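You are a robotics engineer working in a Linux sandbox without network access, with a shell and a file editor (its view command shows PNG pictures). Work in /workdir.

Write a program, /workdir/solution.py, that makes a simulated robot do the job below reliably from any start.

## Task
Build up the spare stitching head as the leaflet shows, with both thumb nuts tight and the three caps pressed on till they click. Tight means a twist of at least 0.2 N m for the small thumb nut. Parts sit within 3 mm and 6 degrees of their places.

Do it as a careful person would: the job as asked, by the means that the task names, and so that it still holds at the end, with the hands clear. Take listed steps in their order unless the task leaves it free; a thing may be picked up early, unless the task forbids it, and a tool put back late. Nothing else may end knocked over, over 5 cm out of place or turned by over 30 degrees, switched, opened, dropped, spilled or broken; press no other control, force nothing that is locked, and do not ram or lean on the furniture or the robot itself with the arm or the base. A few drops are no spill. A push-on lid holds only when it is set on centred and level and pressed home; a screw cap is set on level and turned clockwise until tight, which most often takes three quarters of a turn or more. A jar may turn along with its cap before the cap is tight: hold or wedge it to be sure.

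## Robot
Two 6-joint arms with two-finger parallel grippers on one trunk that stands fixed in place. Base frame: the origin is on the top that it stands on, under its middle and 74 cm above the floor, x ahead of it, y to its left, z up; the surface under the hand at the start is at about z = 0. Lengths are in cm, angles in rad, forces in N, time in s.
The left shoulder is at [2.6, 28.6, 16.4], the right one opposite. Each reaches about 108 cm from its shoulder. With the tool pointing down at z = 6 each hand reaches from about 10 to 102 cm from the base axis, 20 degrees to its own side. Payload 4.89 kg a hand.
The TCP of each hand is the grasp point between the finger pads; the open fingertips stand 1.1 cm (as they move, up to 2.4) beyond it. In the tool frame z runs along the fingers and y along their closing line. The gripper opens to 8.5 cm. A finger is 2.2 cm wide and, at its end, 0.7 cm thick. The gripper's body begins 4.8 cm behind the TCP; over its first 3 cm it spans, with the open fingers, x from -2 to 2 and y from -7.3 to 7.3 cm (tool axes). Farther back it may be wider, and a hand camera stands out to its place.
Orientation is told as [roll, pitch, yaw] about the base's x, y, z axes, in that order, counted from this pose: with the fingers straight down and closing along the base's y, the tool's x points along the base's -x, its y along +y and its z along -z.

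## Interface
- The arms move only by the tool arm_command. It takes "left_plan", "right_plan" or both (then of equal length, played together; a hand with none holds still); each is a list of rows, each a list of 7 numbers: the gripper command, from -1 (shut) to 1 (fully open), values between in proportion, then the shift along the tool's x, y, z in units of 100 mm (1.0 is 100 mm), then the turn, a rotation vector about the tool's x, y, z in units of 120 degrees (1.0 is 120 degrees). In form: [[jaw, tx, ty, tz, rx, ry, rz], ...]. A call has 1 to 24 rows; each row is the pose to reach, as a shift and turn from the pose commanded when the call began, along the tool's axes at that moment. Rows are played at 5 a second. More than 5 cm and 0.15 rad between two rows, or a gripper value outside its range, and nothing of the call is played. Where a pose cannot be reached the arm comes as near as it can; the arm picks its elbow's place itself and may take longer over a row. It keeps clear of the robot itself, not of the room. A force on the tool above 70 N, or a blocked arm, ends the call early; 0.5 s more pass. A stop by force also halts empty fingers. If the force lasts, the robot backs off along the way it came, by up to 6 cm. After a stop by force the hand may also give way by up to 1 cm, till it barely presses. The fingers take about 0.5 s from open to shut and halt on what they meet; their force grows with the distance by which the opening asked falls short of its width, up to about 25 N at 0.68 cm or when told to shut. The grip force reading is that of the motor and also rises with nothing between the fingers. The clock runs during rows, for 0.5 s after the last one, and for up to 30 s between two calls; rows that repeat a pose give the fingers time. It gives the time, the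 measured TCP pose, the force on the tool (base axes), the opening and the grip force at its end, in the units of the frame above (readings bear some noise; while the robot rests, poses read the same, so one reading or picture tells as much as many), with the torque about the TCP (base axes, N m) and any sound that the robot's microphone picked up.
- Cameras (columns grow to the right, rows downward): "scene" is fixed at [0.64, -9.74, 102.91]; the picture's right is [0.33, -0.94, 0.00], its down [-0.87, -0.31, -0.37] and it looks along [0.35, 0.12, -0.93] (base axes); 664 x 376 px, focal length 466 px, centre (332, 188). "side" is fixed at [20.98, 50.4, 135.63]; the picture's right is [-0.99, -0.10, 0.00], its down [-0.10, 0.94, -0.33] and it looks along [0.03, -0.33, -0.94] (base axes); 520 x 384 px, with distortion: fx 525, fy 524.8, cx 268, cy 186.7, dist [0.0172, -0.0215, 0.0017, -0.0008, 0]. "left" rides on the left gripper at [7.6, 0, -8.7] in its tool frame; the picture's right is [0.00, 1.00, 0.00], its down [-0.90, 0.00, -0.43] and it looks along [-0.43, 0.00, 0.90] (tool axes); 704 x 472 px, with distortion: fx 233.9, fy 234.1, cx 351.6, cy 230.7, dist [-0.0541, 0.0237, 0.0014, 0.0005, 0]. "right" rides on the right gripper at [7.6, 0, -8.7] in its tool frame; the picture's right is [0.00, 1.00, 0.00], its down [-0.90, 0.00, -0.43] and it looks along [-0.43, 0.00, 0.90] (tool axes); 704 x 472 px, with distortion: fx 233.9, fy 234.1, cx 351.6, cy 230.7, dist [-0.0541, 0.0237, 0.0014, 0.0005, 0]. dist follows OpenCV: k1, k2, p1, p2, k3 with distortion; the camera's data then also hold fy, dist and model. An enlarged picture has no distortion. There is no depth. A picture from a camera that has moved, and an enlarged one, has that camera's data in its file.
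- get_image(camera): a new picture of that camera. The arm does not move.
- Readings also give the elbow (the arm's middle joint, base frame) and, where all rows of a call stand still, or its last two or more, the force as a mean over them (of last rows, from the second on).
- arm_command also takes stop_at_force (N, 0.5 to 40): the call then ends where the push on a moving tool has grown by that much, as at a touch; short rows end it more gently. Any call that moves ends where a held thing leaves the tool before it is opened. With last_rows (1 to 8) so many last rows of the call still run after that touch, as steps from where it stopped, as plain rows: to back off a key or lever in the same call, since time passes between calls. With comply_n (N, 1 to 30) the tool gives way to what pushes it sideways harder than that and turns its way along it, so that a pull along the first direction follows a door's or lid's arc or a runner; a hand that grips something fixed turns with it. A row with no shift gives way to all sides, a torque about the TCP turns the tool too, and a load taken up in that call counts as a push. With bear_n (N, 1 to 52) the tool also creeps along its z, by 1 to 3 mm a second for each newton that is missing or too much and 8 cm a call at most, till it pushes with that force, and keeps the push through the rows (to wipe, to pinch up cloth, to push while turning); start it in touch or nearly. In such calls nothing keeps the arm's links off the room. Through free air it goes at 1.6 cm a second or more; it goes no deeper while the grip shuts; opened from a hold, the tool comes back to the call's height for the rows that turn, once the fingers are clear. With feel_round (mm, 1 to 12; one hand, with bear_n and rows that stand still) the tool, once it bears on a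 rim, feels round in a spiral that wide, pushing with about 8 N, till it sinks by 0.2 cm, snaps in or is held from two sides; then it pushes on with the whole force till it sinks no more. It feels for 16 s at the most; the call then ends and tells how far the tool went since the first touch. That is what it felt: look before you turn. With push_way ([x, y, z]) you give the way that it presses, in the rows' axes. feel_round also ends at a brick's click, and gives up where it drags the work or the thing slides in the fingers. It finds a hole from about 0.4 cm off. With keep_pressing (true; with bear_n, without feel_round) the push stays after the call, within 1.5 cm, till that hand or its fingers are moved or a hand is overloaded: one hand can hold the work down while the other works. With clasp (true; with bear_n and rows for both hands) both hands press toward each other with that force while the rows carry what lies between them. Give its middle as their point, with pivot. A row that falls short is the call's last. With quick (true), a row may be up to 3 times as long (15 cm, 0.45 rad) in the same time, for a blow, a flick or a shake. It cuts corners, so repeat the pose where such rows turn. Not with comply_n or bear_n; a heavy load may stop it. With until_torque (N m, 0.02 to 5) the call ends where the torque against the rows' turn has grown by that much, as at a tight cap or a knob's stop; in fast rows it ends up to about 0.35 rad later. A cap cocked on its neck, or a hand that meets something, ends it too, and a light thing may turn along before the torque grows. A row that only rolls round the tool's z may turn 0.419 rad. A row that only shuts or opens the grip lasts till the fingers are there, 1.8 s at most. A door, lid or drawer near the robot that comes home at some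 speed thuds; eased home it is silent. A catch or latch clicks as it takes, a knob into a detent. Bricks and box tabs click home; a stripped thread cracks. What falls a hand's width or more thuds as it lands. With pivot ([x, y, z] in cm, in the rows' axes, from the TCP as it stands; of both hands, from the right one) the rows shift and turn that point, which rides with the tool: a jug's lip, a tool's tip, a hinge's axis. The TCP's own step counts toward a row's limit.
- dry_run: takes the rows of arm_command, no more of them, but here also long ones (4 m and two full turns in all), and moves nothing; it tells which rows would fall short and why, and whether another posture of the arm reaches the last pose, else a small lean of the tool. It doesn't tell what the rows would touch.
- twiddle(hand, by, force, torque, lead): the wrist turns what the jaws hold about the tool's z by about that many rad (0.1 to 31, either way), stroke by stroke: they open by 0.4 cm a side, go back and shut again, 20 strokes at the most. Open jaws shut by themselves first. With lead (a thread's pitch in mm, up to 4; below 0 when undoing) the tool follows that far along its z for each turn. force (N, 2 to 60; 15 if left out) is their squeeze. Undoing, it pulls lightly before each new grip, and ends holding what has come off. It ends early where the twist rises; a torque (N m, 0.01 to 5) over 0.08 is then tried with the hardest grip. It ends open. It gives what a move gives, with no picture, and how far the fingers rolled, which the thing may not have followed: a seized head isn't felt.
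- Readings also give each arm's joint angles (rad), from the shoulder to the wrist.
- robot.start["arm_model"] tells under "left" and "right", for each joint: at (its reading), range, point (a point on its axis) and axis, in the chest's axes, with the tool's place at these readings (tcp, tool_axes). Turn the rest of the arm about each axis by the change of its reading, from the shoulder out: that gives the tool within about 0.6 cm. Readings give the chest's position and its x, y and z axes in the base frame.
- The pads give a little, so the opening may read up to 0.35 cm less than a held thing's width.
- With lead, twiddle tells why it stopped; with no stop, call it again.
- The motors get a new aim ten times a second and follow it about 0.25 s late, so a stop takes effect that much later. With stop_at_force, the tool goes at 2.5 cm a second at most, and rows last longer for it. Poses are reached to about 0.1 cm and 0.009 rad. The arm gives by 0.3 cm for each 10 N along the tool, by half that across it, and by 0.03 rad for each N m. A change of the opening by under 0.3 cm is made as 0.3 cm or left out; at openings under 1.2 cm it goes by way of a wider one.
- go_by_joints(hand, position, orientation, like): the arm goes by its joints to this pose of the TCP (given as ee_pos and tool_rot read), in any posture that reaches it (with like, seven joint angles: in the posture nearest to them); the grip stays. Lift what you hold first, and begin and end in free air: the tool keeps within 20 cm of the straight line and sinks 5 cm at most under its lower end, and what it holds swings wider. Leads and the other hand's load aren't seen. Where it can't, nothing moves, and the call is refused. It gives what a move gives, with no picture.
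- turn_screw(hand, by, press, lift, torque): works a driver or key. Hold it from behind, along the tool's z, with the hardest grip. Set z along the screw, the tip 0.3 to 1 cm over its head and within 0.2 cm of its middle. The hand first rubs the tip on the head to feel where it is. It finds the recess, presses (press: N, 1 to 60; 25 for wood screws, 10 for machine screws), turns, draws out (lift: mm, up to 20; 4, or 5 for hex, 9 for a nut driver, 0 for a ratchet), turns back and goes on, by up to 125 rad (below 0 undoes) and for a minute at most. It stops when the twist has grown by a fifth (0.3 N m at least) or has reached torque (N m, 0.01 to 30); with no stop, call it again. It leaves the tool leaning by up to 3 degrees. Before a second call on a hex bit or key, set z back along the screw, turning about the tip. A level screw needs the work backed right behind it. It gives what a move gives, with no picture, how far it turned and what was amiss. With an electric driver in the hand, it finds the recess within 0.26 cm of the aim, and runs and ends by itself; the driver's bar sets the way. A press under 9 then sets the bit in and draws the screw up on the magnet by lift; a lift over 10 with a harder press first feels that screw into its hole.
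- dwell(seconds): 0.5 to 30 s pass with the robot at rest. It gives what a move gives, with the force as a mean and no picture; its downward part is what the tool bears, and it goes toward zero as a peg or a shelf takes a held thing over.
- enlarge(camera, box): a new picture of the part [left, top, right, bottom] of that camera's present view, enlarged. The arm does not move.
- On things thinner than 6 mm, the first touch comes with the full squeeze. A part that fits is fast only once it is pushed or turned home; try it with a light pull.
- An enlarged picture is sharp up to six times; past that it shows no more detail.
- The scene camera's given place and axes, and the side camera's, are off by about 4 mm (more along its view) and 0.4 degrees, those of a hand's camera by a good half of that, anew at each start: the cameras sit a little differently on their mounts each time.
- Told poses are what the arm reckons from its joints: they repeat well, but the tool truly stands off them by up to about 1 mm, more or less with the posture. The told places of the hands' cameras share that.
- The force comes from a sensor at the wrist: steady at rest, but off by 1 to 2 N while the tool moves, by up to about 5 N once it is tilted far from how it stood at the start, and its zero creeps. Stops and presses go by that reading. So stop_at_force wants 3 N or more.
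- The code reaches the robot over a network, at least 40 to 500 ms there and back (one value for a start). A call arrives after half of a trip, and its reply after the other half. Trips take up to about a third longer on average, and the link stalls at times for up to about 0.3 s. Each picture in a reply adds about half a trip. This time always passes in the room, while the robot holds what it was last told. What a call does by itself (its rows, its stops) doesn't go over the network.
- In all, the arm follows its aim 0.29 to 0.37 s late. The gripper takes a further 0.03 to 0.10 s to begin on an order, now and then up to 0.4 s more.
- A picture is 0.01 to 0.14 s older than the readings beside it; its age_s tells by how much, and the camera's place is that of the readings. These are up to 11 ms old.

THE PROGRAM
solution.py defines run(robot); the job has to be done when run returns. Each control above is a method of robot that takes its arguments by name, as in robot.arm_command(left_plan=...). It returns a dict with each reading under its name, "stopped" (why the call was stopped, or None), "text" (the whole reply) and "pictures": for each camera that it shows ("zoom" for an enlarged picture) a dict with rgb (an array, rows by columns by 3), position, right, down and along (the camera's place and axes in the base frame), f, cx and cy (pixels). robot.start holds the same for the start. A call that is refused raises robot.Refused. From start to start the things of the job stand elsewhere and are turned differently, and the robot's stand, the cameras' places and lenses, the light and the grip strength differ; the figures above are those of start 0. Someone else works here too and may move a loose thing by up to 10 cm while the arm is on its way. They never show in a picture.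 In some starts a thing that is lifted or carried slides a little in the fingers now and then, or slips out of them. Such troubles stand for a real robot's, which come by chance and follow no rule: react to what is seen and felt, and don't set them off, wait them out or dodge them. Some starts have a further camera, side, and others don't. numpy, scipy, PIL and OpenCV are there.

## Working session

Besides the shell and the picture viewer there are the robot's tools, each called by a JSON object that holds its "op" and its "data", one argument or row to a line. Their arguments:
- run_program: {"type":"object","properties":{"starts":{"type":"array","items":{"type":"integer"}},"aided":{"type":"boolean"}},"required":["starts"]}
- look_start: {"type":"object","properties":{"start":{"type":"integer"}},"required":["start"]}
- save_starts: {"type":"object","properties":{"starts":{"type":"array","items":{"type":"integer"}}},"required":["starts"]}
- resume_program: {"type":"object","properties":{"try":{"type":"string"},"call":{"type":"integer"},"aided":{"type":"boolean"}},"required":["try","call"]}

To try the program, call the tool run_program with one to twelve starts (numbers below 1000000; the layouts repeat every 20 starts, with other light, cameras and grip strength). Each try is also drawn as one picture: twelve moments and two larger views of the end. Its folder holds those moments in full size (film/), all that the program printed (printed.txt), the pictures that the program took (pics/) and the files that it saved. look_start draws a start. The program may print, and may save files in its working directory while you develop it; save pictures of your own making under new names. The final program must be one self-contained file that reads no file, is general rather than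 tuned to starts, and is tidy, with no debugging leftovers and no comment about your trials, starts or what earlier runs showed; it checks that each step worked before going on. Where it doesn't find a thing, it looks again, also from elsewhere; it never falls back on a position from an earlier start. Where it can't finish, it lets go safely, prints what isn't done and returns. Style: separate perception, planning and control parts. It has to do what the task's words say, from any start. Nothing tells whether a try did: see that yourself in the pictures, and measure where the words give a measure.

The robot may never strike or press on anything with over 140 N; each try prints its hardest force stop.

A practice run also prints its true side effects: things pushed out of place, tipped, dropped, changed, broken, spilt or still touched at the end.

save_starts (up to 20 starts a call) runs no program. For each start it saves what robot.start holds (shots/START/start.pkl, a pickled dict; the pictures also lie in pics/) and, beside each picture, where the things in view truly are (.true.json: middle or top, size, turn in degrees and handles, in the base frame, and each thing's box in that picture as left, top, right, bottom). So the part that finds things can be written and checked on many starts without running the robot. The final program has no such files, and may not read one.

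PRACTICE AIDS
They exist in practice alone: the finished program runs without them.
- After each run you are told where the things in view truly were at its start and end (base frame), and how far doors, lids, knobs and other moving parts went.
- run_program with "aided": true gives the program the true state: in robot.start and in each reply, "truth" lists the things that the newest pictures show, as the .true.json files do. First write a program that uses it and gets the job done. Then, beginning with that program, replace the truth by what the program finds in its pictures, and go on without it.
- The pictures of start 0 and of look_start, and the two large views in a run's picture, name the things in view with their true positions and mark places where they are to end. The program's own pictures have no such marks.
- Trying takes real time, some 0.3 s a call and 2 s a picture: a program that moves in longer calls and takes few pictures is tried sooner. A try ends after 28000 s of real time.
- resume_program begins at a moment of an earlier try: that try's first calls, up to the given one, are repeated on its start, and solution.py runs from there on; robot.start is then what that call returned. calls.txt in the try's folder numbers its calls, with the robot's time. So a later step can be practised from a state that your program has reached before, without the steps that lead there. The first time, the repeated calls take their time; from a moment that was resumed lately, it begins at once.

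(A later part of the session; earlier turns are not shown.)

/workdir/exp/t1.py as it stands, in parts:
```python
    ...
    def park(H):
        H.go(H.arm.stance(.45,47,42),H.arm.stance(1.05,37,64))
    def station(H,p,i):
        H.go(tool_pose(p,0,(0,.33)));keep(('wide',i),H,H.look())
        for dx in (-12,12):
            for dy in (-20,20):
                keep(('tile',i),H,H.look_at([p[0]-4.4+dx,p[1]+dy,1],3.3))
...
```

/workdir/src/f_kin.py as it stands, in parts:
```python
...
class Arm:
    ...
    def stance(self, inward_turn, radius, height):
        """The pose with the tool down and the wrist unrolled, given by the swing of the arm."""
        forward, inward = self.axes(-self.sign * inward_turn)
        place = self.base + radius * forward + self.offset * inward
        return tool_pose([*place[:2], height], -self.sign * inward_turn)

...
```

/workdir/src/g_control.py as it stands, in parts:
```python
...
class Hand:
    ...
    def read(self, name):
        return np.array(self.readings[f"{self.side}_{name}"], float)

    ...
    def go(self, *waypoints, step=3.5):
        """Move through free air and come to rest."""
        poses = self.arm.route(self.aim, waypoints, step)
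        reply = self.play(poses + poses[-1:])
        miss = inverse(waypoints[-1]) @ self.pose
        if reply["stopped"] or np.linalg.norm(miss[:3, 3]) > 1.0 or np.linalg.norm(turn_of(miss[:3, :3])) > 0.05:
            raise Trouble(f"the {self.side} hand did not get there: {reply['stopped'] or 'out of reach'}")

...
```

```bash
cd /workdir && ls -la . src exp && cat build.sh && cat src/a_head.py src/b_geometry.py src/c_models.py
```

```text
.:
total 88
drwxr-xr-x 10 agent agent  4096 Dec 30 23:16 .
drwxr-xr-x 22 root  root   4096 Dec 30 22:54 ..
drwxr-xr-x  2 agent agent  4096 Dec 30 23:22 __pycache__
-rwxr-xr-x  1 agent agent   134 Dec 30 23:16 build.sh
drwxr-xr-x  2 agent agent  4096 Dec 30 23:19 exp
-rw-r--r--  1 agent agent   544 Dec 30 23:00 montage.py
drwxr-xr-x  2 agent agent  4096 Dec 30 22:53 pics
-rw-r--r--  1 agent agent   268 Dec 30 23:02 rot.py
drwxr-xr-x 10 agent agent  4096 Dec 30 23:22 runs
drwxr-xr-x 22 agent agent  4096 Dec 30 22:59 shots
-rw-r--r--  1 agent agent 32888 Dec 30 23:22 solution.py
drwxr-xr-x  2 agent agent  4096 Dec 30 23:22 src
drwxr-xr-x  3 agent agent  4096 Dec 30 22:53 start0
drwxr-xr-x  2 agent agent  4096 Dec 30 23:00 v

exp:
total 48
drwxr-xr-x  2 agent agent 4096 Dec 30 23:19 .
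drwxr-xr-x 10 agent agent 4096 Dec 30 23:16 ..
-rw-r--r--  1 agent agent 1763 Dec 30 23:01 base0.py
-rw-r--r--  1 agent agent 1562 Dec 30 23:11 body.pkl
-rw-r--r--  1 agent agent 1713 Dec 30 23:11 body.py
-rw-r--r--  1 agent agent 1596 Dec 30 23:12 body2.pkl
-rw-r--r--  1 agent agent  866 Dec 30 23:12 body2.py
-rw-r--r--  1 agent agent 4895 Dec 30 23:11 dims.py
-rw-r--r--  1 agent agent  876 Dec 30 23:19 ortho.py
-rw-r--r--  1 agent agent 2529 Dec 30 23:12 parts.py
-rw-r--r--  1 agent agent 2616 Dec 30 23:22 t1.py

src:
total 56
drwxr-xr-x  2 agent agent 4096 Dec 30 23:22 .
drwxr-xr-x 10 agent agent 4096 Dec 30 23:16 ..
-rw-r--r--  1 agent agent  129 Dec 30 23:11 a_head.py
-rw-r--r--  1 agent agent 7222 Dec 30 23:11 b_geometry.py
-rw-r--r--  1 agent agent 5035 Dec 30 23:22 c_models.py
-rw-r--r--  1 agent agent 8926 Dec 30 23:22 d_fit.py
-rw-r--r--  1 agent agent 4530 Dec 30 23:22 f_kin.py
-rw-r--r--  1 agent agent 4430 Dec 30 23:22 g_control.py
#!/bin/bash
# build.sh file... : concatenates into solution.py
cd /workdir; cat "$@" > solution.py; python3 -m py_compile solution.py
import math
from dataclasses import dataclass, field

import cv2
import numpy as np
from scipy.spatial.transform import Rotation


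# ======================================================================================
# Geometry: poses are 4 x 4 matrices, lengths are in cm
# ======================================================================================

UP = np.array([0.0, 0.0, 1.0])
TOOL_DOWN = np.diag([-1.0, 1.0, -1.0])


def pose(position=(0, 0, 0), axes=None):
    out = np.eye(4)
    out[:3, 3] = position
    if axes is not None:
        out[:3, :3] = axes
    return out


def turn(vector):
    return cv2.Rodrigues(np.asarray(vector, float).reshape(3, 1))[0]


def turn_z(angle):
    return turn([0, 0, angle])


def turn_of(axes):
    return Rotation.from_matrix(axes).as_rotvec()


def turn_between(a, b):
    """The shortest rotation that takes direction a to direction b."""
    axis = np.cross(a, b)
    size = np.linalg.norm(axis)
    if size < 1e-9:
        return np.eye(3) if a @ b > 0 else turn(np.pi * unit(np.cross(a, [0.6, 0.8, 0.1])))
    return turn(axis / size * math.atan2(size, a @ b))


def unit(vector):
    return np.asarray(vector, float) / (np.linalg.norm(vector, axis=-1, keepdims=True) + 1e-12)


def inverse(frame):
    return pose(-frame[:3, :3].T @ frame[:3, 3], frame[:3, :3].T)


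def apply(frame, points):
    return np.asarray(points, float) @ frame[:3, :3].T + frame[:3, 3]


def shifted(frame, shift):
    return pose(frame[:3, 3] + shift, frame[:3, :3])


def nudged(frame, step):
    """The frame moved by step[:3] and turned about its origin by step[3:], in the outer axes."""
    return pose(frame[:3, 3] + step[:3], turn(step[3:]) @ frame[:3, :3])


def yaw_of(frame):
    return math.atan2(frame[1, 0], frame[0, 0])


def tilt_of(frame):
    return math.acos(min(1.0, max(-1.0, frame[2, 2])))


def wrapped(angle, period=2 * np.pi):
    return (angle + period / 2) % period - period / 2


class Shape:
    """Boxes and upright cylinders, together with the edges that a camera sees on them."""

    def __init__(self):
        self.boxes, self.cylinders = [], []
        self.lines, self.circles, self.flanks = [], [], []

    def rectangle(self, x0, x1, y0, y1, z, weight=1.0):
        corners = [(x0, y0, z), (x1, y0, z), (x1, y1, z), (x0, y1, z)]
        self.lines += [(corners[i - 1], corners[i], weight) for i in range(4)]
        return self

    def circle(self, x, y, radius, z, weight=1.0):
        self.circles.append((x, y, radius, z, weight))
        return self

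    def box(self, x0, x1, y0, y1, z0, z1, top=1.0, sides=0.5, foot=0.5):
        self.boxes.append(((x0, y0, z0), (x1, y1, z1)))
        for z, weight in ((z1, top), (z0, foot)):
            if weight:
                self.rectangle(x0, x1, y0, y1, z, weight)
        if sides:
            self.lines += [((x, y, z0), (x, y, z1), sides) for x in (x0, x1) for y in (y0, y1)]
        return self

    def cylinder(self, x, y, radius, z0, z1, top=1.0, sides=1.0, foot=0.5):
        self.cylinders.append((x, y, radius, z0, z1))
        for z, weight in ((z1, top), (z0, foot)):
            if weight:
                self.circle(x, y, radius, z, weight)
        if sides:
            self.flanks.append((x, y, radius, z0, z1, sides))
        return self

    def edges(self, eye, spacing):
        """Points, tangents and weights along all edges, for a camera at eye."""
        lines = list(self.lines)
        for x, y, radius, z0, z1, weight in self.flanks:
            reach = math.hypot(eye[0] - x, eye[1] - y)
            half = math.acos(min(1.0, radius / max(reach, 1e-6)))
            for angle in math.atan2(eye[1] - y, eye[0] - x) + np.array([half, -half]):
                u, v = x + radius * math.cos(angle), y + radius * math.sin(angle)
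                lines.append(((u, v, z0), (u, v, z1), weight if half > 0.5 else 0.0))
        points, tangents, weights = [], [], []
        for a, b, weight in lines:
            a, b = np.array(a, float), np.array(b, float)
            length = math.dist(a, b)
            count = max(2, round(length / spacing))
            points.append(a + np.outer((np.arange(count) + 0.7) / (count + 0.4), b - a))
            tangents.append(np.broadcast_to((b - a) / length, (count, 3)))
            weights.append(np.full(count, weight))
        for x, y, radius, z, weight in self.circles:
            count = max(12, round(2 * np.pi * radius / spacing))
            angle = np.arange(count) * 2 * np.pi / count
            cos, sin = np.cos(angle), np.sin(angle)
            points.append(np.column_stack([x + radius * cos, y + radius * sin, np.full(count, z)]))
            tangents.append(np.column_stack([-sin, cos, np.zeros(count)]))
            weights.append(np.full(count, weight))
        return np.vstack(points), np.vstack(tangents), np.concatenate(weights)

    def hides(self, points, eye, grow=-0.01):
        """Which of the points this shape hides from a camera at eye."""
        ray = eye - points
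        ray = np.where(np.abs(ray) < 1e-9, 1e-9, ray)
        hidden = np.zeros(len(points), bool)
        if self.boxes:
            boxes = np.array(self.boxes, float)[:, :, None, :]
            a, b = (boxes[:, 0] - grow - points) / ray, (boxes[:, 1] + grow - points) / ray
            enter, leave = np.minimum(a, b).max(2), np.maximum(a, b).min(2)
            hidden |= (np.maximum(enter, 0) < np.minimum(leave, 1)).any(0)
        if self.cylinders:
            x, y, radius, z0, z1 = np.array(self.cylinders, float).T[:, :, None]
            dx, dy = points[:, 0] - x, points[:, 1] - y
            flat = ray[:, 0] ** 2 + ray[:, 1] ** 2
            middle = -(dx * ray[:, 0] + dy * ray[:, 1]) / flat
            square = middle ** 2 - (dx ** 2 + dy ** 2 - (radius + grow) ** 2) / flat
            half = np.sqrt(np.maximum(square, 0))
            a, b = (z0 - grow - points[:, 2]) / ray[:, 2], (z1 + grow - points[:, 2]) / ray[:, 2]
            enter = np.maximum(np.maximum(middle - half, np.minimum(a, b)), 0)
            leave = np.minimum(np.minimum(middle + half, np.maximum(a, b)), 1)
            hidden |= ((square > 0) & (enter < leave)).any(0)
        return hidden

    def distance(self, points):
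        """Signed distance from each point to the shape."""
        best = np.full(len(points), np.inf)
        for low, high in self.boxes:
            gap = np.maximum(np.array(low) - points, points - np.array(high))
            best = np.minimum(best, np.linalg.norm(np.maximum(gap, 0), axis=1) + np.minimum(gap.max(1), 0))
        for x, y, radius, z0, z1 in self.cylinders:
            side = np.hypot(points[:, 0] - x, points[:, 1] - y) - radius
            end = np.maximum(z0 - points[:, 2], points[:, 2] - z1)
            outside = np.hypot(np.maximum(side, 0), np.maximum(end, 0))
            best = np.minimum(best, outside + np.minimum(np.maximum(side, end), 0))
        return best

    def pieces(self):
        """The corner points of each convex piece."""
        ring = np.arange(20) * np.pi / 10
        out = [np.array([(x, y, z) for x in (a[0], b[0]) for y in (a[1], b[1]) for z in (a[2], b[2])], float)
               for a, b in self.boxes]
        out += [np.array([(x + r * math.cos(t), y + r * math.sin(t), z) for t in ring for z in (z0, z1)])
                for x, y, r, z0, z1 in self.cylinders]
        return out


# ======================================================================================
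# Models: the gripper, the head's body and its parts (origin in the middle of the foot)
# ======================================================================================

MAX_OPENING = 8.53
BOARD_TOP = 1.2
BOARD_SIZE = (32.0, 84.0)
STUDS = [(-11.0, 4.0), (-11.0, -4.0)]
FEED_PINS = [(6.0, 1.75), (6.0, -1.75)]
WIRE_PINS = [(12.2, -0.9), (10.2, 0.9), (14.2, 0.9)]
SHAFT = (0.7, 0.0)
CRANK_HOLE = (0.0, -0.75)
CRANK_PIN = (0.0, 0.95)
DRIVER_PIN = (4.15, 0.0)


def finger_reach(gap):
    """How far the fingertips stand beyond the TCP at this opening."""
    return math.sqrt(5.75 ** 2 - (3.7 - (MAX_OPENING - gap) / 2) ** 2) - 3.32


def gripper_shape(gap):
    """Fingers, linkage, palm and camera in the tool frame."""
    tip, pad = finger_reach(gap), gap / 2
    shape = Shape()
    for inner, outer, half, z0, z1 in ((pad, pad + 0.75, 1.1, tip - 1.4, tip),
                                       (pad, pad + 1.5, 1.1, tip - 3.75, tip - 1.4),
                                       (pad, pad + 3.2, 1.4, -4.8, tip - 3.3),
                                       (min(pad, 1.0), pad + 1.6, 2.0, -4.8, tip - 3.9)):
        shape.box(-half, half, inner, outer, z0, z1).box(-half, half, -outer, -inner, z0, z1)
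    span = 6.4 + 0.9 * gap / MAX_OPENING
    return shape.box(-2.0, 2.0, -span, span, -7.8, -4.8).cylinder(0, 0, 4.2, -20.0, -6.3)


def body_shape():
    shape = Shape().box(-15.5, 15.5, -5.5, 5.5, 0, 3.0, top=0, sides=0, foot=0)
    for x0, x1, y0, y1 in ((-15.1, -2.95, 1.675, 2.66), (-15.1, -2.95, -2.66, -1.675),
                           (-15.1, -14.6, -1.7, 1.7), (-3.45, -2.95, -1.7, 1.7)):
        shape.box(x0, x1, y0, y1, 3.0, 3.53, top=0, sides=0, foot=0)
    shape.rectangle(-15.09, -2.95, -2.655, 2.655, 3.53, 0.5).rectangle(-14.585, -3.445, -1.675, 1.675, 3.53, 0.5)
    shape.rectangle(-1.5, 3.5, -4.8, -3.4, 3.0)
    for x, y in STUDS:
        shape.cylinder(x, y, 0.8, 3.0, 5.25, foot=0).cylinder(x, y, 0.295, 5.25, 7.5, top=0, foot=0).circle(x, y, 0.2, 7.6)
        shape.circle(-5.0, 1.1 * y, 0.51, 3.04).circle(14.3, 1.1 * y, 0.51, 3.04)
    for x, y in FEED_PINS:
        shape.cylinder(x, y, 0.9, 3.0, 3.6, foot=0).cylinder(x, y, 0.4, 3.6, 5.7, top=0, foot=0).circle(x, y, 0.3, 5.82)
    for x, y in WIRE_PINS:
        shape.cylinder(x, y, 0.5, 3.0, 3.3, foot=0).cylinder(x, y, 0.25, 3.3, 4.7, top=0, foot=0).circle(x, y, 0.145, 4.8)
    return shape.cylinder(*SHAFT, 1.1, 3.0, 4.0, foot=0).box(0.325, 1.075, -0.375, 0.375, 4.0, 5.12, top=0.5, foot=0)


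def with_pin(shape, at, z0, z1):
    return shape.cylinder(*at, 0.3, z0, z1 - 0.1, top=0, foot=0).circle(*at, 0.2, z1)


def ring_shape(radius, height, bore, bevel=0.0):
    shape = Shape().cylinder(0, 0, radius, 0, height, top=0, foot=0)
    shape.circle(0, 0, radius, bevel, 0.5).circle(0, 0, radius - bevel, height).circle(0, 0, bore, height)
    if bevel:
        shape.circle(0, 0, radius, height - bevel, 0.3)
    return shape.circle(0, 0, bore, 0)


def cap_shape(radius, bore):
    shape = Shape().cylinder(0, 0, radius, 0, 1.1, foot=1.0)
    return shape.circle(0, 0, bore, 0)


@dataclass
class Kind:
    """One sort of part."""
    name: str
    count: int
    colour: str
    shape: Shape
    height: float        # of what the fingers hold, above the foot
    width: float         # between the fingers
    turns: int           # how often it repeats in a full turn; 0 if it is round
    flips: bool = False  # whether it is the same upside down


KINDS = {kind.name: kind for kind in (
    Kind("bender bar", 1, "black", Shape().box(-5.5, 5.5, -1.6, 1.6, 0, 1.4).rectangle(-5.1, 5.1, -0.74, 0.74, 1.4),
         1.4, 3.2, 2),
    Kind("crank arm", 1, "yellow", with_pin(Shape().box(-1.09, 1.09, -1.845, 1.845, 0, 1.19), CRANK_PIN, 1.2, 2.8)
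         .rectangle(-0.44, 0.44, -1.19, -0.31, 1.19), 1.2, 2.2, 1),
    Kind("driver bar", 1, "blue", with_pin(Shape().box(-4.88, 4.88, -0.67, 0.67, 0, 1.75), DRIVER_PIN, 1.75, 2.9),
         1.75, 1.35, 1),
    Kind("drive link", 1, "orange", Shape().box(-3.82, 3.82, -0.88, 0.88, 0, 0.8).circle(-2.93, 0, 0.38, 0.8)
         .circle(2.93, 0, 0.38, 0.8), 0.8, 1.8, 2, True),
    Kind("wire roller", 3, "white", ring_shape(0.8, 1.2, 0.295), 1.2, 1.6, 0, True),
    Kind("feed roller", 2, "steel", ring_shape(1.7, 1.4, 0.45, 0.1), 1.4, 3.4, 0, True),
    Kind("crank cap", 1, "red", cap_shape(0.745, 0.33), 1.2, 1.5, 0),
    Kind("roller cap", 2, "black", cap_shape(0.845, 0.43), 1.2, 1.7, 0),
    Kind("face plate", 1, "green", Shape().box(-5.2, 5.2, -2.19, 2.19, 0, 0.8).circle(-4.0, 0, 0.39, 0.8)
         .circle(4.0, 0, 0.39, 0.8).circle(0, 0, 0.66, 0.8), 0.8, 4.4, 2, True),
    Kind("thumb nut", 2, "yellow", ring_shape(1.29, 1.4, 0.32), 1.4, 2.6, 0, True),
    Kind("wire swivel", 1, "steel", Shape().cylinder(0, 0, 0.58, 0, 0.78, top=0).cylinder(0, 0, 1.0, 0.78, 1.07)
         .cylinder(0, 0, 0.7, 1.07, 2.3, top=0, foot=0.3).circle(0, 0, 0.62, 2.4), 2.4, 1.4, 0))}
BODY = body_shape()
```

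```bash
cd /workdir && cat src/d_fit.py src/f_kin.py src/g_control.py exp/t1.py
```

```text
# ======================================================================================
# Perception: fitting models to the edges in pictures
# ======================================================================================

class View:
    """A picture without distortion, with its camera's place and the gripper that stands in it."""

    def __init__(self, picture, mount, tool, gap):
        self.matrix = np.array([[picture["f"], 0, picture["cx"]], [0, picture.get("fy", picture["f"]), picture["cy"]],
                                [0, 0, 1]])
        self.rgb = np.ascontiguousarray(picture["rgb"])
        if "dist" in picture:
            self.rgb = cv2.undistort(self.rgb, self.matrix, np.array(picture["dist"], float))
        left, _, right = np.linalg.svd(np.column_stack([picture["right"], picture["down"], picture["along"]]))
        self.told = pose(picture["position"], left @ right)
        self.camera = self.told @ mount
        self.tool, self.gripper = tool, gripper_shape(gap)
        self.smoothed = {}

    @property
    def eye(self):
        return self.camera[:3, 3]

    def project(self, points):
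        rays = (np.asarray(points, float) - self.eye) @ self.camera[:3, :3] @ self.matrix.T
        return rays[..., :2] / np.maximum(rays[..., 2:], 1e-3)

    def contains(self, pixels, margin=0):
        return ((pixels >= margin) & (pixels <= np.array(self.rgb.shape[1::-1]) - 1 - margin)).all(-1)

    def scale(self, point):
        """Pixels to the cm at this point."""
        return self.matrix[0, 0] / max((point - self.eye) @ self.camera[:3, 2], 1.0)

    def sample(self, pixels, blur):
        if blur not in self.smoothed:
            self.smoothed[blur] = cv2.GaussianBlur(self.rgb.astype(np.float32), (0, 0), blur)
        flat = pixels.reshape(len(pixels), -1, 2).astype(np.float32)
        values = cv2.remap(self.smoothed[blur], flat, None, cv2.INTER_LINEAR, borderMode=cv2.BORDER_REPLICATE)
        return values.reshape(*pixels.shape[:-1], 3)

    def outline(self, shape, frame, others=(), spacing=0.12):
        """The model's edge points in sight: in the base frame, as pixels, with their normals and weights."""
        eye = apply(inverse(frame), self.eye)
        points, tangents, weights = shape.edges(eye, spacing)
        keep = (weights > 0) & ~shape.hides(points, eye)
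        points, tangents, weights = apply(frame, points[keep]), tangents[keep] @ frame[:3, :3].T, weights[keep]
        pixels = self.project(points)
        keep = self.contains(pixels, 4)
        for other, place in [(self.gripper, self.tool), *others]:
            back = inverse(place)
            keep[keep] = ~other.hides(apply(back, points[keep]), apply(back, self.eye), 0.04)
        points, pixels = points[keep], pixels[keep]
        along = (self.project(points + 0.01 * tangents[keep]) - pixels) / 0.01
        length = np.linalg.norm(along, axis=1)
        weights = weights[keep] * np.minimum(1.0, length / self.scale(frame[:3, 3]))
        return points, pixels, unit(along[:, ::-1] * [-1, 1]), weights

    def contrast(self, pixels, normals, reach, stride=1.0):
        """How sharply the colour changes across each edge, at offsets from -reach to reach strides."""
        offsets = np.arange(-reach - 1, reach + 2) * stride
        across = pixels[:, None] + offsets[:, None] * normals[:, None]
        along = (normals[:, ::-1] * [-1.5, 1.5] * stride)[:, None]
        profile = sum(self.sample(across + k * along, max(0.9, 0.7 * stride)) for k in (-1, 0, 1)) / 3
        change = np.linalg.norm(profile[:, 2:] - profile[:, :-2], axis=2)
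        return change / (0.5 * (profile[:, 2:] + profile[:, :-2]).mean(2) + 40)

    def nearest_edges(self, pixels, normals, radius):
        """The offset along each normal to the likeliest edge within the radius, and how clear that edge is."""
        stride = max(1, int(radius / 8))
        reach = math.ceil(radius / stride) + 1
        contrast = self.contrast(pixels, normals, reach, stride)
        before, here, after = contrast[:, :-2], contrast[:, 1:-1], contrast[:, 2:]
        offsets = np.arange(1 - reach, reach)
        merit = np.sqrt(here) * (here >= before) * (here > after) * np.exp(-(offsets / reach) ** 2)
        rows, best = np.arange(len(pixels)), merit.argmax(1)
        a, b, c = before[rows, best], here[rows, best], after[rows, best]
        fraction = np.clip(0.5 * (a - c) / np.minimum(a - 2 * b + c, -1e-6), -0.5, 0.5)
        return (offsets[best] + fraction) * stride, clarity(b) * (merit.max(1) > 0)

    def leverage(self, points, normals):
        """How many pixels each edge moves along its normal for a cm of the point, in base axes."""
        local = (points - self.eye) @ self.camera[:3, :3]
        depth = local[:, 2:]
        slope = np.hstack([normals, -(normals * local[:, :2]).sum(1, keepdims=True) / depth])
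        return (slope * self.matrix[0, 0] / depth) @ self.camera[:3, :3].T


def clarity(contrast):
    return contrast ** 2 / (contrast ** 2 + 0.05 ** 2)


def robust_step(slopes, offsets, weights, stiffness, drift, tolerance):
    """Least squares with a prior, in which offsets far beyond the tolerance lose their say."""
    step = np.zeros(slopes.shape[1])
    for width in (2.0, 1.4, 1.0, 1.0):
        trust = weights / (1 + ((offsets - slopes @ step) / (width * tolerance)) ** 2) ** 2
        step = np.linalg.solve(slopes.T @ (slopes * trust[:, None]) + np.diag(stiffness),
                               slopes.T @ (trust * offsets) - stiffness * drift)
    return step


def fit(shape, frame, views, spread, radii=(0.3, 0.2, 0.1, 0.05, 0.03), others=(), spacing=0.12):
    """The pose near frame at which the shape's edges lie on those in the views.

    spread tells how far it may stray (three shifts and three turns, base axes); radii are in cm.
    """
    start, stiffness = frame, 1 / np.square(spread)
    for radius in radii:
        slopes, offsets, weights, tolerances = [], [], [], []
        for view in views:
            points, pixels, normals, weight = view.outline(shape, frame, others, spacing)
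            if len(points) < 6:
                continue
            reach = max(2.5, radius * view.scale(frame[:3, 3]))
            offset, clear = view.nearest_edges(pixels, normals, reach)
            lever = view.leverage(points, normals)
            slopes.append(np.hstack([lever, np.cross(points - frame[:3, 3], lever)]))
            offsets.append(offset)
            weights.append(weight * clear * 0.2)
            tolerances.append(np.full(len(points), reach / 2.5))
        if not slopes:
            break
        drift = np.concatenate([frame[:3, 3] - start[:3, 3], turn_of(frame[:3, :3] @ start[:3, :3].T)])
        frame = nudged(frame, robust_step(np.vstack(slopes), np.concatenate(offsets), np.concatenate(weights),
                                          stiffness, drift, np.concatenate(tolerances)))
    return frame


def support(shape, frame, views, others=(), spacing=0.12):
    """The share of the shape's edges that the views bear out, and the length of edge in sight."""
    found = total = 0.0
    for view in views:
        _, pixels, normals, weights = view.outline(shape, frame, others, spacing)
        if len(pixels):
            slack = max(1.5, 0.025 * view.scale(frame[:3, 3]))
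            offsets, clear = view.nearest_edges(pixels, normals, 2 * slack)
            found += weights @ (clear * np.exp(-(offsets / slack) ** 4))
            total += weights.sum()
    return found / max(total, 1e-6), total * spacing


def calibrate(views, body, mount):
    """Fit the camera's place on its hand together with the body's pose, from views at several turns of the wrist."""
    stiffness = 1 / np.square([2, 2, 0.01, 0.001, 0.001, 0.2, 0.3, 0.3, 0.3, 0.006, 0.006, 0.006])
    for radius in (0.5, 0.4, 0.3, 0.2, 0.15, 0.1, 0.07, 0.05, 0.04):
        slopes, offsets, weights = [], [], []
        for view in views:
            view.camera = view.told @ mount
            points, pixels, normals, weight = view.outline(BODY, body, spacing=0.2)
            reach = max(2.5, radius * view.scale(body[:3, 3]))
            offset, clear = view.nearest_edges(pixels, normals, reach)
            lever, axes = view.leverage(points, normals), view.told[:3, :3]
            slopes.append(np.hstack([lever, np.cross(points - body[:3, 3], lever), -lever @ axes,
                                     -np.cross(points - view.eye, lever) @ axes]))
            offsets.append(offset)
            weights.append(weight * clear * 0.2)
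        drift = np.concatenate([np.zeros(6), mount[:3, 3], turn_of(mount[:3, :3])])
        step = robust_step(np.vstack(slopes), np.concatenate(offsets), np.concatenate(weights), stiffness, drift,
                           reach / 2.5)
        body, mount = nudged(body, step[:6]), nudged(mount, step[6:])
    for view in views:
        view.camera = view.told @ mount
    return body, mount


# ======================================================================================
# Planning: the arms' reach
# ======================================================================================

def tool_pose(position, yaw, lean=(0.0, 0.0)):
    """The tool pointing down, turned by yaw, then leant by a level rotation vector."""
    return pose(position, turn([lean[0], lean[1], 0.0]) @ turn_z(yaw) @ TOOL_DOWN)


def yaw_and_lean(tool):
    swing = turn_between(-UP, tool[:3, 2])
    return yaw_of(swing.T @ tool[:3, :3] @ TOOL_DOWN), turn_of(swing)[:2]


def line(start, goal, step, extra_spin=0.0):
    """Poses on the straight way from start to goal, no more than a row apart."""
    (yaw, lean), (end_yaw, end_lean) = yaw_and_lean(start), yaw_and_lean(goal)
    spin = wrapped(end_yaw - yaw) + extra_spin
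    shift = goal[:3, 3] - start[:3, 3]
    count = max(1, math.ceil(np.linalg.norm(shift) / step), math.ceil((abs(spin) + math.dist(lean, end_lean)) / 0.14))
    return [tool_pose(start[:3, 3] + shift * t, yaw + spin * t, lean + (end_lean - lean) * t)
            for t in np.arange(1, count + 1) / count]


class Arm:
    """The links of one arm, elbow up, as they follow from the tool's pose."""

    def __init__(self, start, side):
        model = start["arm_model"][side]
        points, across = np.array(model["point"]) + start["chest position"], np.array(model["axis"][1])
        in_plane = points - np.outer(points @ across, across)
        self.sign = 1.0 if side == "left" else -1.0
        self.base = points[0]
        self.offset = abs((points[5] - points[0]) @ across)
        self.upper, self.fore = math.dist(in_plane[1], in_plane[3]), math.dist(in_plane[3], in_plane[4])
        self.knuckle = abs((points[6] - points[5]) @ model["axis"][5])
        self.length = (np.array(model["tcp"]) + start["chest position"] - points[5]) @ model["tool_axes"][2]

    def axes(self, heading):
        """Forward and inward directions of the arm's plane."""
        cos, sin = math.cos(heading), math.sin(heading)
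        return np.array([cos, sin, 0.0]), self.sign * np.array([sin, -cos, 0.0])

    def stance(self, inward_turn, radius, height):
        """The pose with the tool down and the wrist unrolled, given by the swing of the arm."""
        forward, inward = self.axes(-self.sign * inward_turn)
        place = self.base + radius * forward + self.offset * inward
        return tool_pose([*place[:2], height], -self.sign * inward_turn)

    def wrist(self, tool):
        """The wrist's middle, the arm's heading and the direction of the short link to the wrist."""
        centre = tool[:3, 3] - self.length * tool[:3, 2]
        dx, dy = (centre - self.base)[:2]
        heading = math.atan2(dy, dx) + self.sign * math.asin(min(1.0, self.offset / math.hypot(dx, dy)))
        return centre, heading, self.sign * np.cross(self.axes(heading)[1], tool[:3, 2])

    def roll(self, tool):
        """The angle of the last joint."""
        link = self.wrist(tool)[2]
        return -self.sign * math.atan2(link @ tool[:3, 1], -link @ tool[:3, 0])

    def balls(self, tool):
        """Spheres (x, y, z, radius) round the elbow and wrist; None if the pose is out of reach."""
        centre, heading, link = self.wrist(tool)
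        forward, inward = self.axes(heading)
        end = centre - self.knuckle * unit(link) - self.offset * inward
        span = math.dist(end, self.base)
        if not 16.0 < span < self.upper + self.fore - 1.0 or np.linalg.norm(link) < 0.3:
            return None
        lift = math.atan2((end - self.base) @ forward, end[2] - self.base[2])
        lift -= math.acos((span ** 2 + self.upper ** 2 - self.fore ** 2) / (2 * span * self.upper))
        elbow = self.base + self.upper * (math.sin(lift) * forward + math.cos(lift) * UP)
        return np.array([[*(elbow - 1.5 * inward), 6.5], [*(elbow + 14 * inward), 6.5], [*(elbow + end) / 2, 4.8],
                         [*(end - 2 * inward), 4.8], [*(end + self.offset * inward), 5.5], [*centre, 6.0]])

    def route(self, start, waypoints, step):
        """Poses along straight lines, with the wrist rolling the way that keeps it in its range."""
        poses = []
        for goal in waypoints:
            leg = line(start, goal, step)
            rolls = np.unwrap([self.roll(frame) for frame in [start, *leg]])
            excess = self.roll(goal) - rolls[-1]
            poses += line(start, goal, step, self.sign * excess) if abs(excess) > 1 else leg
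            start = goal
        return poses


# ======================================================================================
# Control: the arms
# ======================================================================================

class Trouble(Exception):
    """A step did not work; what follows looks again and tries anew."""


class Hand:
    """One arm with its gripper and camera, moved by absolute poses of the TCP."""

    def __init__(self, robot, side, readings):
        self.robot, self.side, self.readings = robot, side, readings
        self.arm = Arm(robot.start, side)
        self.mount = np.eye(4)
        self.lens = robot.start["pictures"][side]
        self.camera = inverse(self.pose) @ self.view(self.lens).told
        self.aim = self.pose
        self.gap = MAX_OPENING

    def read(self, name):
        return np.array(self.readings[f"{self.side}_{name}"], float)

    @property
    def pose(self):
        return pose(self.read("ee_pos"), Rotation.from_euler("xyz", self.read("tool_rot")).as_matrix() @ TOOL_DOWN)

    @property
    def opening(self):
        return float(self.read("opening"))

    def note(self, reply):
        """Keep the newest readings, and take up the measured pose as the aim where the two have parted."""
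        self.readings.update({key: value for key, value in reply.items() if key.startswith(("left_", "right_"))})
        lag = inverse(self.aim) @ self.pose
        if reply["stopped"] or np.linalg.norm(lag[:3, 3]) > 0.3 or np.linalg.norm(turn_of(lag[:3, :3])) > 0.02:
            self.aim = self.pose
        return reply

    def rows(self, poses):
        jaw = float(np.clip(2 * self.gap / MAX_OPENING - 1, -1, 1))
        steps = [inverse(self.aim) @ frame for frame in poses]
        return [[jaw, *map(float, step[:3, 3] / 10), *map(float, turn_of(step[:3, :3]) / (2 * np.pi / 3))]
                for step in steps]

    def play(self, poses, **options):
        """Go through the poses, in as many calls as it takes; gives the last reply."""
        while True:
            count = 1
            while count < min(len(poses), 24) and np.linalg.norm(turn_of((inverse(self.aim) @ poses[count])[:3, :3])) < 2.6:
                count += 1
            reply = self.robot.arm_command(**{f"{self.side}_plan": self.rows(poses[:count])}, **options)
            goal, poses = poses[count - 1], poses[count:]
            self.aim = goal
            self.note(reply)
            if reply["stopped"] or not poses or math.dist(self.pose[:3, 3], goal[:3, 3]) > 1.5:
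                return reply
            if self.aim is not goal:
                poses = line(self.aim, poses[0], 3.0) + poses[1:]

    def go(self, *waypoints, step=3.5):
        """Move through free air and come to rest."""
        poses = self.arm.route(self.aim, waypoints, step)
        reply = self.play(poses + poses[-1:])
        miss = inverse(waypoints[-1]) @ self.pose
        if reply["stopped"] or np.linalg.norm(miss[:3, 3]) > 1.0 or np.linalg.norm(turn_of(miss[:3, :3])) > 0.05:
            raise Trouble(f"the {self.side} hand did not get there: {reply['stopped'] or 'out of reach'}")

    def set_gap(self, gap):
        self.gap = gap
        return self.play([self.aim] * 3)

    def can_go(self, *waypoints):
        """Whether the robot itself sees nothing in the way of this route."""
        poses = self.arm.route(self.aim, waypoints, 4.0)
        picks = np.unique(np.linspace(0, len(poses) - 1, 20).round().astype(int))
        return "fall short" not in self.robot.dry_run(**{f"{self.side}_plan": self.rows([poses[i] for i in picks])})["text"]

    def view(self, picture):
        return View(picture, self.mount, self.pose, self.opening)

    def look(self):
        return self.view(self.robot.get_image(camera=self.side)["pictures"][self.side])

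    def look_at(self, point, zoom):
        """An enlarged picture with the point as near to its middle as can be."""
        x, y, z = apply(inverse(self.pose @ self.camera @ self.mount), point)
        ray = np.array([x, y]) / max(z, 1.0)
        pixel = ray * (1 + self.lens["dist"][0] * min(ray @ ray, 1.0)) * self.lens["f"] + [self.lens["cx"], self.lens["cy"]]
        size = np.array(self.lens["rgb"].shape[1::-1])
        corner = np.clip(pixel - size / zoom / 2, 0, size - size / zoom)
        box = [int(value) for value in (*corner, *(corner + size / zoom))]
        return self.view(self.robot.enlarge(camera=self.side, box=box)["pictures"]["zoom"])
def run(robot):
    import pickle
    rd=dict(robot.start);L=Hand(robot,'left',rd);R=Hand(robot,'right',rd)
    log=[];truth={}
    class Rec:
        def __getattr__(s,n):
            def f(**k):
                d=getattr(robot,n)(**k)
                for t in d.get('truth') or []:
                    if not any(t['name']==u[0] and math.dist(t['centre'],u[1])<.6 for u in truth): truth[t['name'],tuple(t['centre'])]=t
                s.last=d;return d
            return f
    rec=Rec();L.robot=R.robot=rec
    def keep(tag,H,v):
        log.append((tag,H.side,list(rec.last['pictures'].values())[0],H.pose,H.opening))
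    def park(H):
        H.go(H.arm.stance(.45,47,42),H.arm.stance(1.05,37,64))
    def station(H,p,i):
        H.go(tool_pose(p,0,(0,.33)));keep(('wide',i),H,H.look())
        for dx in (-12,12):
            for dy in (-20,20):
                keep(('tile',i),H,H.look_at([p[0]-4.4+dx,p[1]+dy,1],3.3))
    body=[t for t in robot.start['truth'] if 'body' in t['name']][0]
    def cal(H):
        h=H.arm.wrist(tool_pose(body['centre'],0))[1]
        for k,dy in ((0,0),(1.5,-5),(2.7,5),(-1.5,5)):
            g=tool_pose([body['centre'][0],body['centre'][1]+dy,15],h+k);H.go(g)
            keep('cal',H,H.look_at([*g[:2,3],4],2.0))
    def ok(H,g):
        for f in H.arm.route(H.aim,[g],4):
            b=H.arm.balls(f)
            if b is None or (b[:,1]-b[:,3]).min()<body['centre'][1]-66: return False
        return H.can_go(g)
    done=set()
    def close(H):
        for key,t in list(truth.items()):
            P=np.array(t['centre'])
            if 'body' in key[0] or key in done or (H is R and P[1]>15 and key[0][:5] not in ('bronz','green')): continue
            for yaw in (0,1.5,-1.5):
                a=tool_pose([P[0],P[1],13.5],yaw+.6);b=tool_pose([P[0],P[1],13.5],yaw-.2);a=a@pose([0,3,0])
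                if ok(H,a):
                    H.go(a)
                    if not ok(H,b): continue
                    z=3.2 if max(t['size'])>5 else 6
                    keep(('close',key),H,H.look_at(P,z));H.go(b);keep(('close',key),H,H.look_at(P,z));done.add(key);break
            if key not in done: H.go(H.arm.stance(.5,50,18))
    L.go(L.arm.stance(.1,47,42));R.go(R.arm.stance(.1,47,42))
    park(L);station(R,[40,-14,42],0);R.go(R.arm.stance(.5,50,18));cal(R);close(R);R.go(R.arm.stance(.5,50,18));park(R)
    L.go(L.arm.stance(.45,47,42));station(L,[40,28,42],1);station(L,[20,3,42],2);L.go(L.arm.stance(.5,50,18));cal(L);close(L)
    print('missed',[k for k in truth if k not in done and 'body' not in k[0]],len(truth))
    pickle.dump((log,truth),open('log.pkl','wb'))
```

View /workdir/start0/pics/000_scene.png

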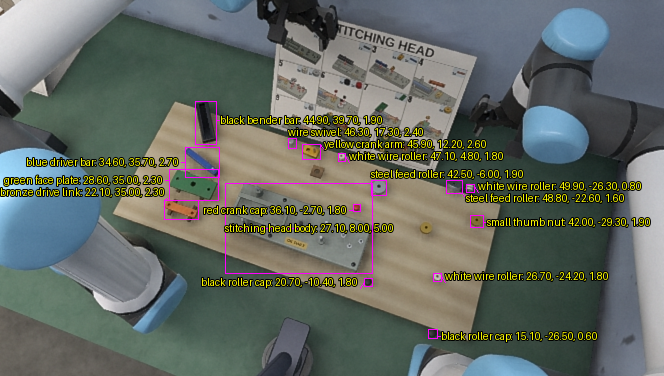

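```bash
cd /workdir && python3 - <<'E'
s=open('exp/t1.py').read()
s=s.replace("R.go(R.arm.stance(.5,50,18));park(R)\n    L.go(L.arm.stance(.45,47,42));","R.go(R.arm.stance(.5,50,18));R.go(R.arm.stance(.1,47,42))\n    L.go(L.arm.stance(.45,47,42),L.arm.stance(.1,47,42));park(R);")
s=s.replace("    L.go(L.arm.stance(.1,47,42));R.go(R.arm.stance(.1,47,42))\n","    L.go(L.arm.stance(.1,47,42));R.go(R.arm.stance(.1,47,42))\n    try:\n      main(locals())\n    except Trouble as e: print(e)\n")
i=s.index("    try:\n      main(locals())")
j=s.index("    park(L);station(R")
k=s.index("    print('missed'")
body=s[j:k]
s=s[:i]+"    try:\n"+"".join("    "+l+"\n" for l in body.splitlines())+"    except Trouble as e:\n        import traceback;traceback.print_exc()\n"+s[k:]
open('exp/t1.py','w').write(s)
E
tail -12 exp/t1.py; ./build.sh src/{a_head,b_geometry,c_models,d_fit,f_kin,g_control}.py exp/t1.py; df -h /workdir | tail -1; du -sh runs
```

```text
                    if not ok(H,b): continue
                    z=3.2 if max(t['size'])>5 else 6
                    keep(('close',key),H,H.look_at(P,z));H.go(b);keep(('close',key),H,H.look_at(P,z));done.add(key);break
            if key not in done: H.go(H.arm.stance(.5,50,18))
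    L.go(L.arm.stance(.1,47,42));R.go(R.arm.stance(.1,47,42))
    try:
        park(L);station(R,[40,-14,42],0);R.go(R.arm.stance(.5,50,18));cal(R);close(R);R.go(R.arm.stance(.5,50,18));R.go(R.arm.stance(.1,47,42))
        L.go(L.arm.stance(.45,47,42),L.arm.stance(.1,47,42));park(R);station(L,[40,28,42],1);station(L,[20,3,42],2);L.go(L.arm.stance(.5,50,18));cal(L);close(L)
    except Trouble as e:
        import traceback;traceback.print_exc()
    print('missed',[k for k in truth if k not in done and 'body' not in k[0]],len(truth))
    pickle.dump((log,truth),open('log.pkl','wb'))
/dev/vda        252G  1.8G   80G   3% /
278M	runs
```

{"op": "run_program", "data": {
  "starts": [101,107],
  "aided": true
}}

```text
start 101: the program ran to its end; ended at 144 s after 135 calls; force stops 0; side effects: none; picture: runs/009_start101/film.png
truly, at the start (base frame, cm): stitching head body middle [32.1, 13.0, 5.0], turned -90.0 degrees; black bender bar middle [51.1, 43.0, 1.9], turned 177.0 degrees; blue driver bar middle [39.9, 46.4, 2.7], turned 78.0 degrees; yellow crank arm middle [41.6, 10.3, 2.6], turned 1.0 degrees; bronze drive link middle [27.1, 40.0, 2.3], turned -90.0 degrees; steel feed roller middle [48.7, -5.0, 1.9], turned 69.0 degrees; steel feed roller middle [37.7, -19.3, 1.9], turned -87.0 degrees; white wire roller middle [48.8, 2.4, 1.8], turned -25.0 degrees; white wire roller middle [48.8, -9.6, 1.8], turned -1.0 degrees; white wire roller middle [52.5, -13.7, 1.8], turned -129.0 degrees; green face plate middle [33.6, 40.0, 2.3], turned -90.0 degrees; wire swivel middle [50.3, 32.7, 2.4], turned 120.0 degrees; red crank cap middle [40.1, -4.8, 1.8], turned 147.0 degrees; black roller cap middle [13.5, 8.5, 0.6], turned -158.0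 degrees; small thumb nut middle [33.7, -6.3, 1.9], turned 39.0 degrees; black roller cap middle [17.2, 9.0, 0.6], turned 129.0 degrees
truly, at the end (base frame, cm): stitching head body middle [32.1, 13.0, 5.0], turned -90.0 degrees; black bender bar middle [51.1, 43.0, 1.9], turned 177.0 degrees; blue driver bar middle [39.9, 46.4, 2.7], turned 78.0 degrees; yellow crank arm middle [41.6, 10.3, 2.6], turned 1.0 degrees; bronze drive link middle [27.1, 40.0, 2.3], turned -90.0 degrees; steel feed roller middle [48.7, -5.0, 1.9], turned 69.0 degrees; steel feed roller middle [37.7, -19.3, 1.9], turned -87.0 degrees; white wire roller middle [48.8, 2.4, 1.8], turned -25.0 degrees; white wire roller middle [48.8, -9.6, 1.8], turned -1.0 degrees; white wire roller middle [52.5, -13.7, 1.8], turned -129.0 degrees; green face plate middle [33.6, 40.0, 2.3], turned -90.0 degrees; wire swivel middle [50.3, 32.7, 2.4], turned 120.0 degrees; red crank cap middle [40.1, -4.8, 1.8], turned 147.0 degrees; black roller cap middle [13.5, 8.5, 0.6], turned -158.0 degrees; small thumb nut middle [33.7, -6.3, 1.9], turned 39.0 degrees; black roller cap middle [17.2, 9.0, 0.6], turned 129.0 degrees
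missed [] 16

start 107: the program ran to its end; ended at 154 s after 137 calls; force stops 0; side effects: none; picture: runs/009_start107/film.png
truly, at the start (base frame, cm): stitching head body middle [32.1, 3.0, 5.0], turned -90.0 degrees; black bender bar middle [44.1, 26.8, 1.9], turned -4.0 degrees; blue driver bar middle [42.5, 36.9, 2.7], turned -84.0 degrees; yellow crank arm middle [43.2, -12.7, 2.6], turned 67.0 degrees; bronze drive link middle [27.1, 30.0, 2.3], turned -90.0 degrees; steel feed roller middle [49.0, -8.1, 1.9], turned -170.0 degrees; steel feed roller middle [34.5, -24.5, 1.9], turned 174.0 degrees; white wire roller middle [44.8, -2.7, 1.8], turned -37.0 degrees; white wire roller middle [40.4, -28.3, 1.8], turned 21.0 degrees; white wire roller middle [44.8, -33.5, 1.8], turned -172.0 degrees; green face plate middle [33.6, 30.0, 2.3], turned -90.0 degrees; wire swivel middle [44.4, 19.2, 2.4], turned -162.0 degrees; red crank cap middle [52.2, -18.5, 1.8], turned 170.0 degrees; black roller cap middle [5.1, -21.4, 0.6], turned 75.0 degrees; small thumb nut middle [44.1, -23.9, 1.9], turned 145.0 degrees; black roller cap middle [19.8, -20.2, 0.8], turned -90.0 degrees
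truly, at the end (base frame, cm): stitching head body middle [32.1, 3.0, 5.0], turned -90.0 degrees; black bender bar middle [44.1, 26.8, 1.9], turned -4.0 degrees; blue driver bar middle [42.5, 36.9, 2.7], turned -84.0 degrees; yellow crank arm middle [43.2, -12.7, 2.6], turned 67.0 degrees; bronze drive link middle [27.1, 30.0, 2.3], turned -90.0 degrees; steel feed roller middle [49.0, -8.1, 1.9], turned -170.0 degrees; steel feed roller middle [34.5, -24.5, 1.9], turned 174.0 degrees; white wire roller middle [44.8, -2.7, 1.8], turned -37.0 degrees; white wire roller middle [40.4, -28.3, 1.8], turned 21.0 degrees; white wire roller middle [44.8, -33.5, 1.8], turned -172.0 degrees; green face plate middle [33.6, 30.0, 2.3], turned -90.0 degrees; wire swivel middle [44.4, 19.2, 2.4], turned -162.0 degrees; red crank cap middle [52.2, -18.5, 1.8], turned 170.0 degrees; black roller cap middle [5.1, -21.4, 0.6], turned 75.0 degrees; small thumb nut middle [44.1, -23.9, 1.9], turned 145.0 degrees; black roller cap middle [19.8, -20.2, 0.8], turned -90.0 degrees
missed [] 16
```

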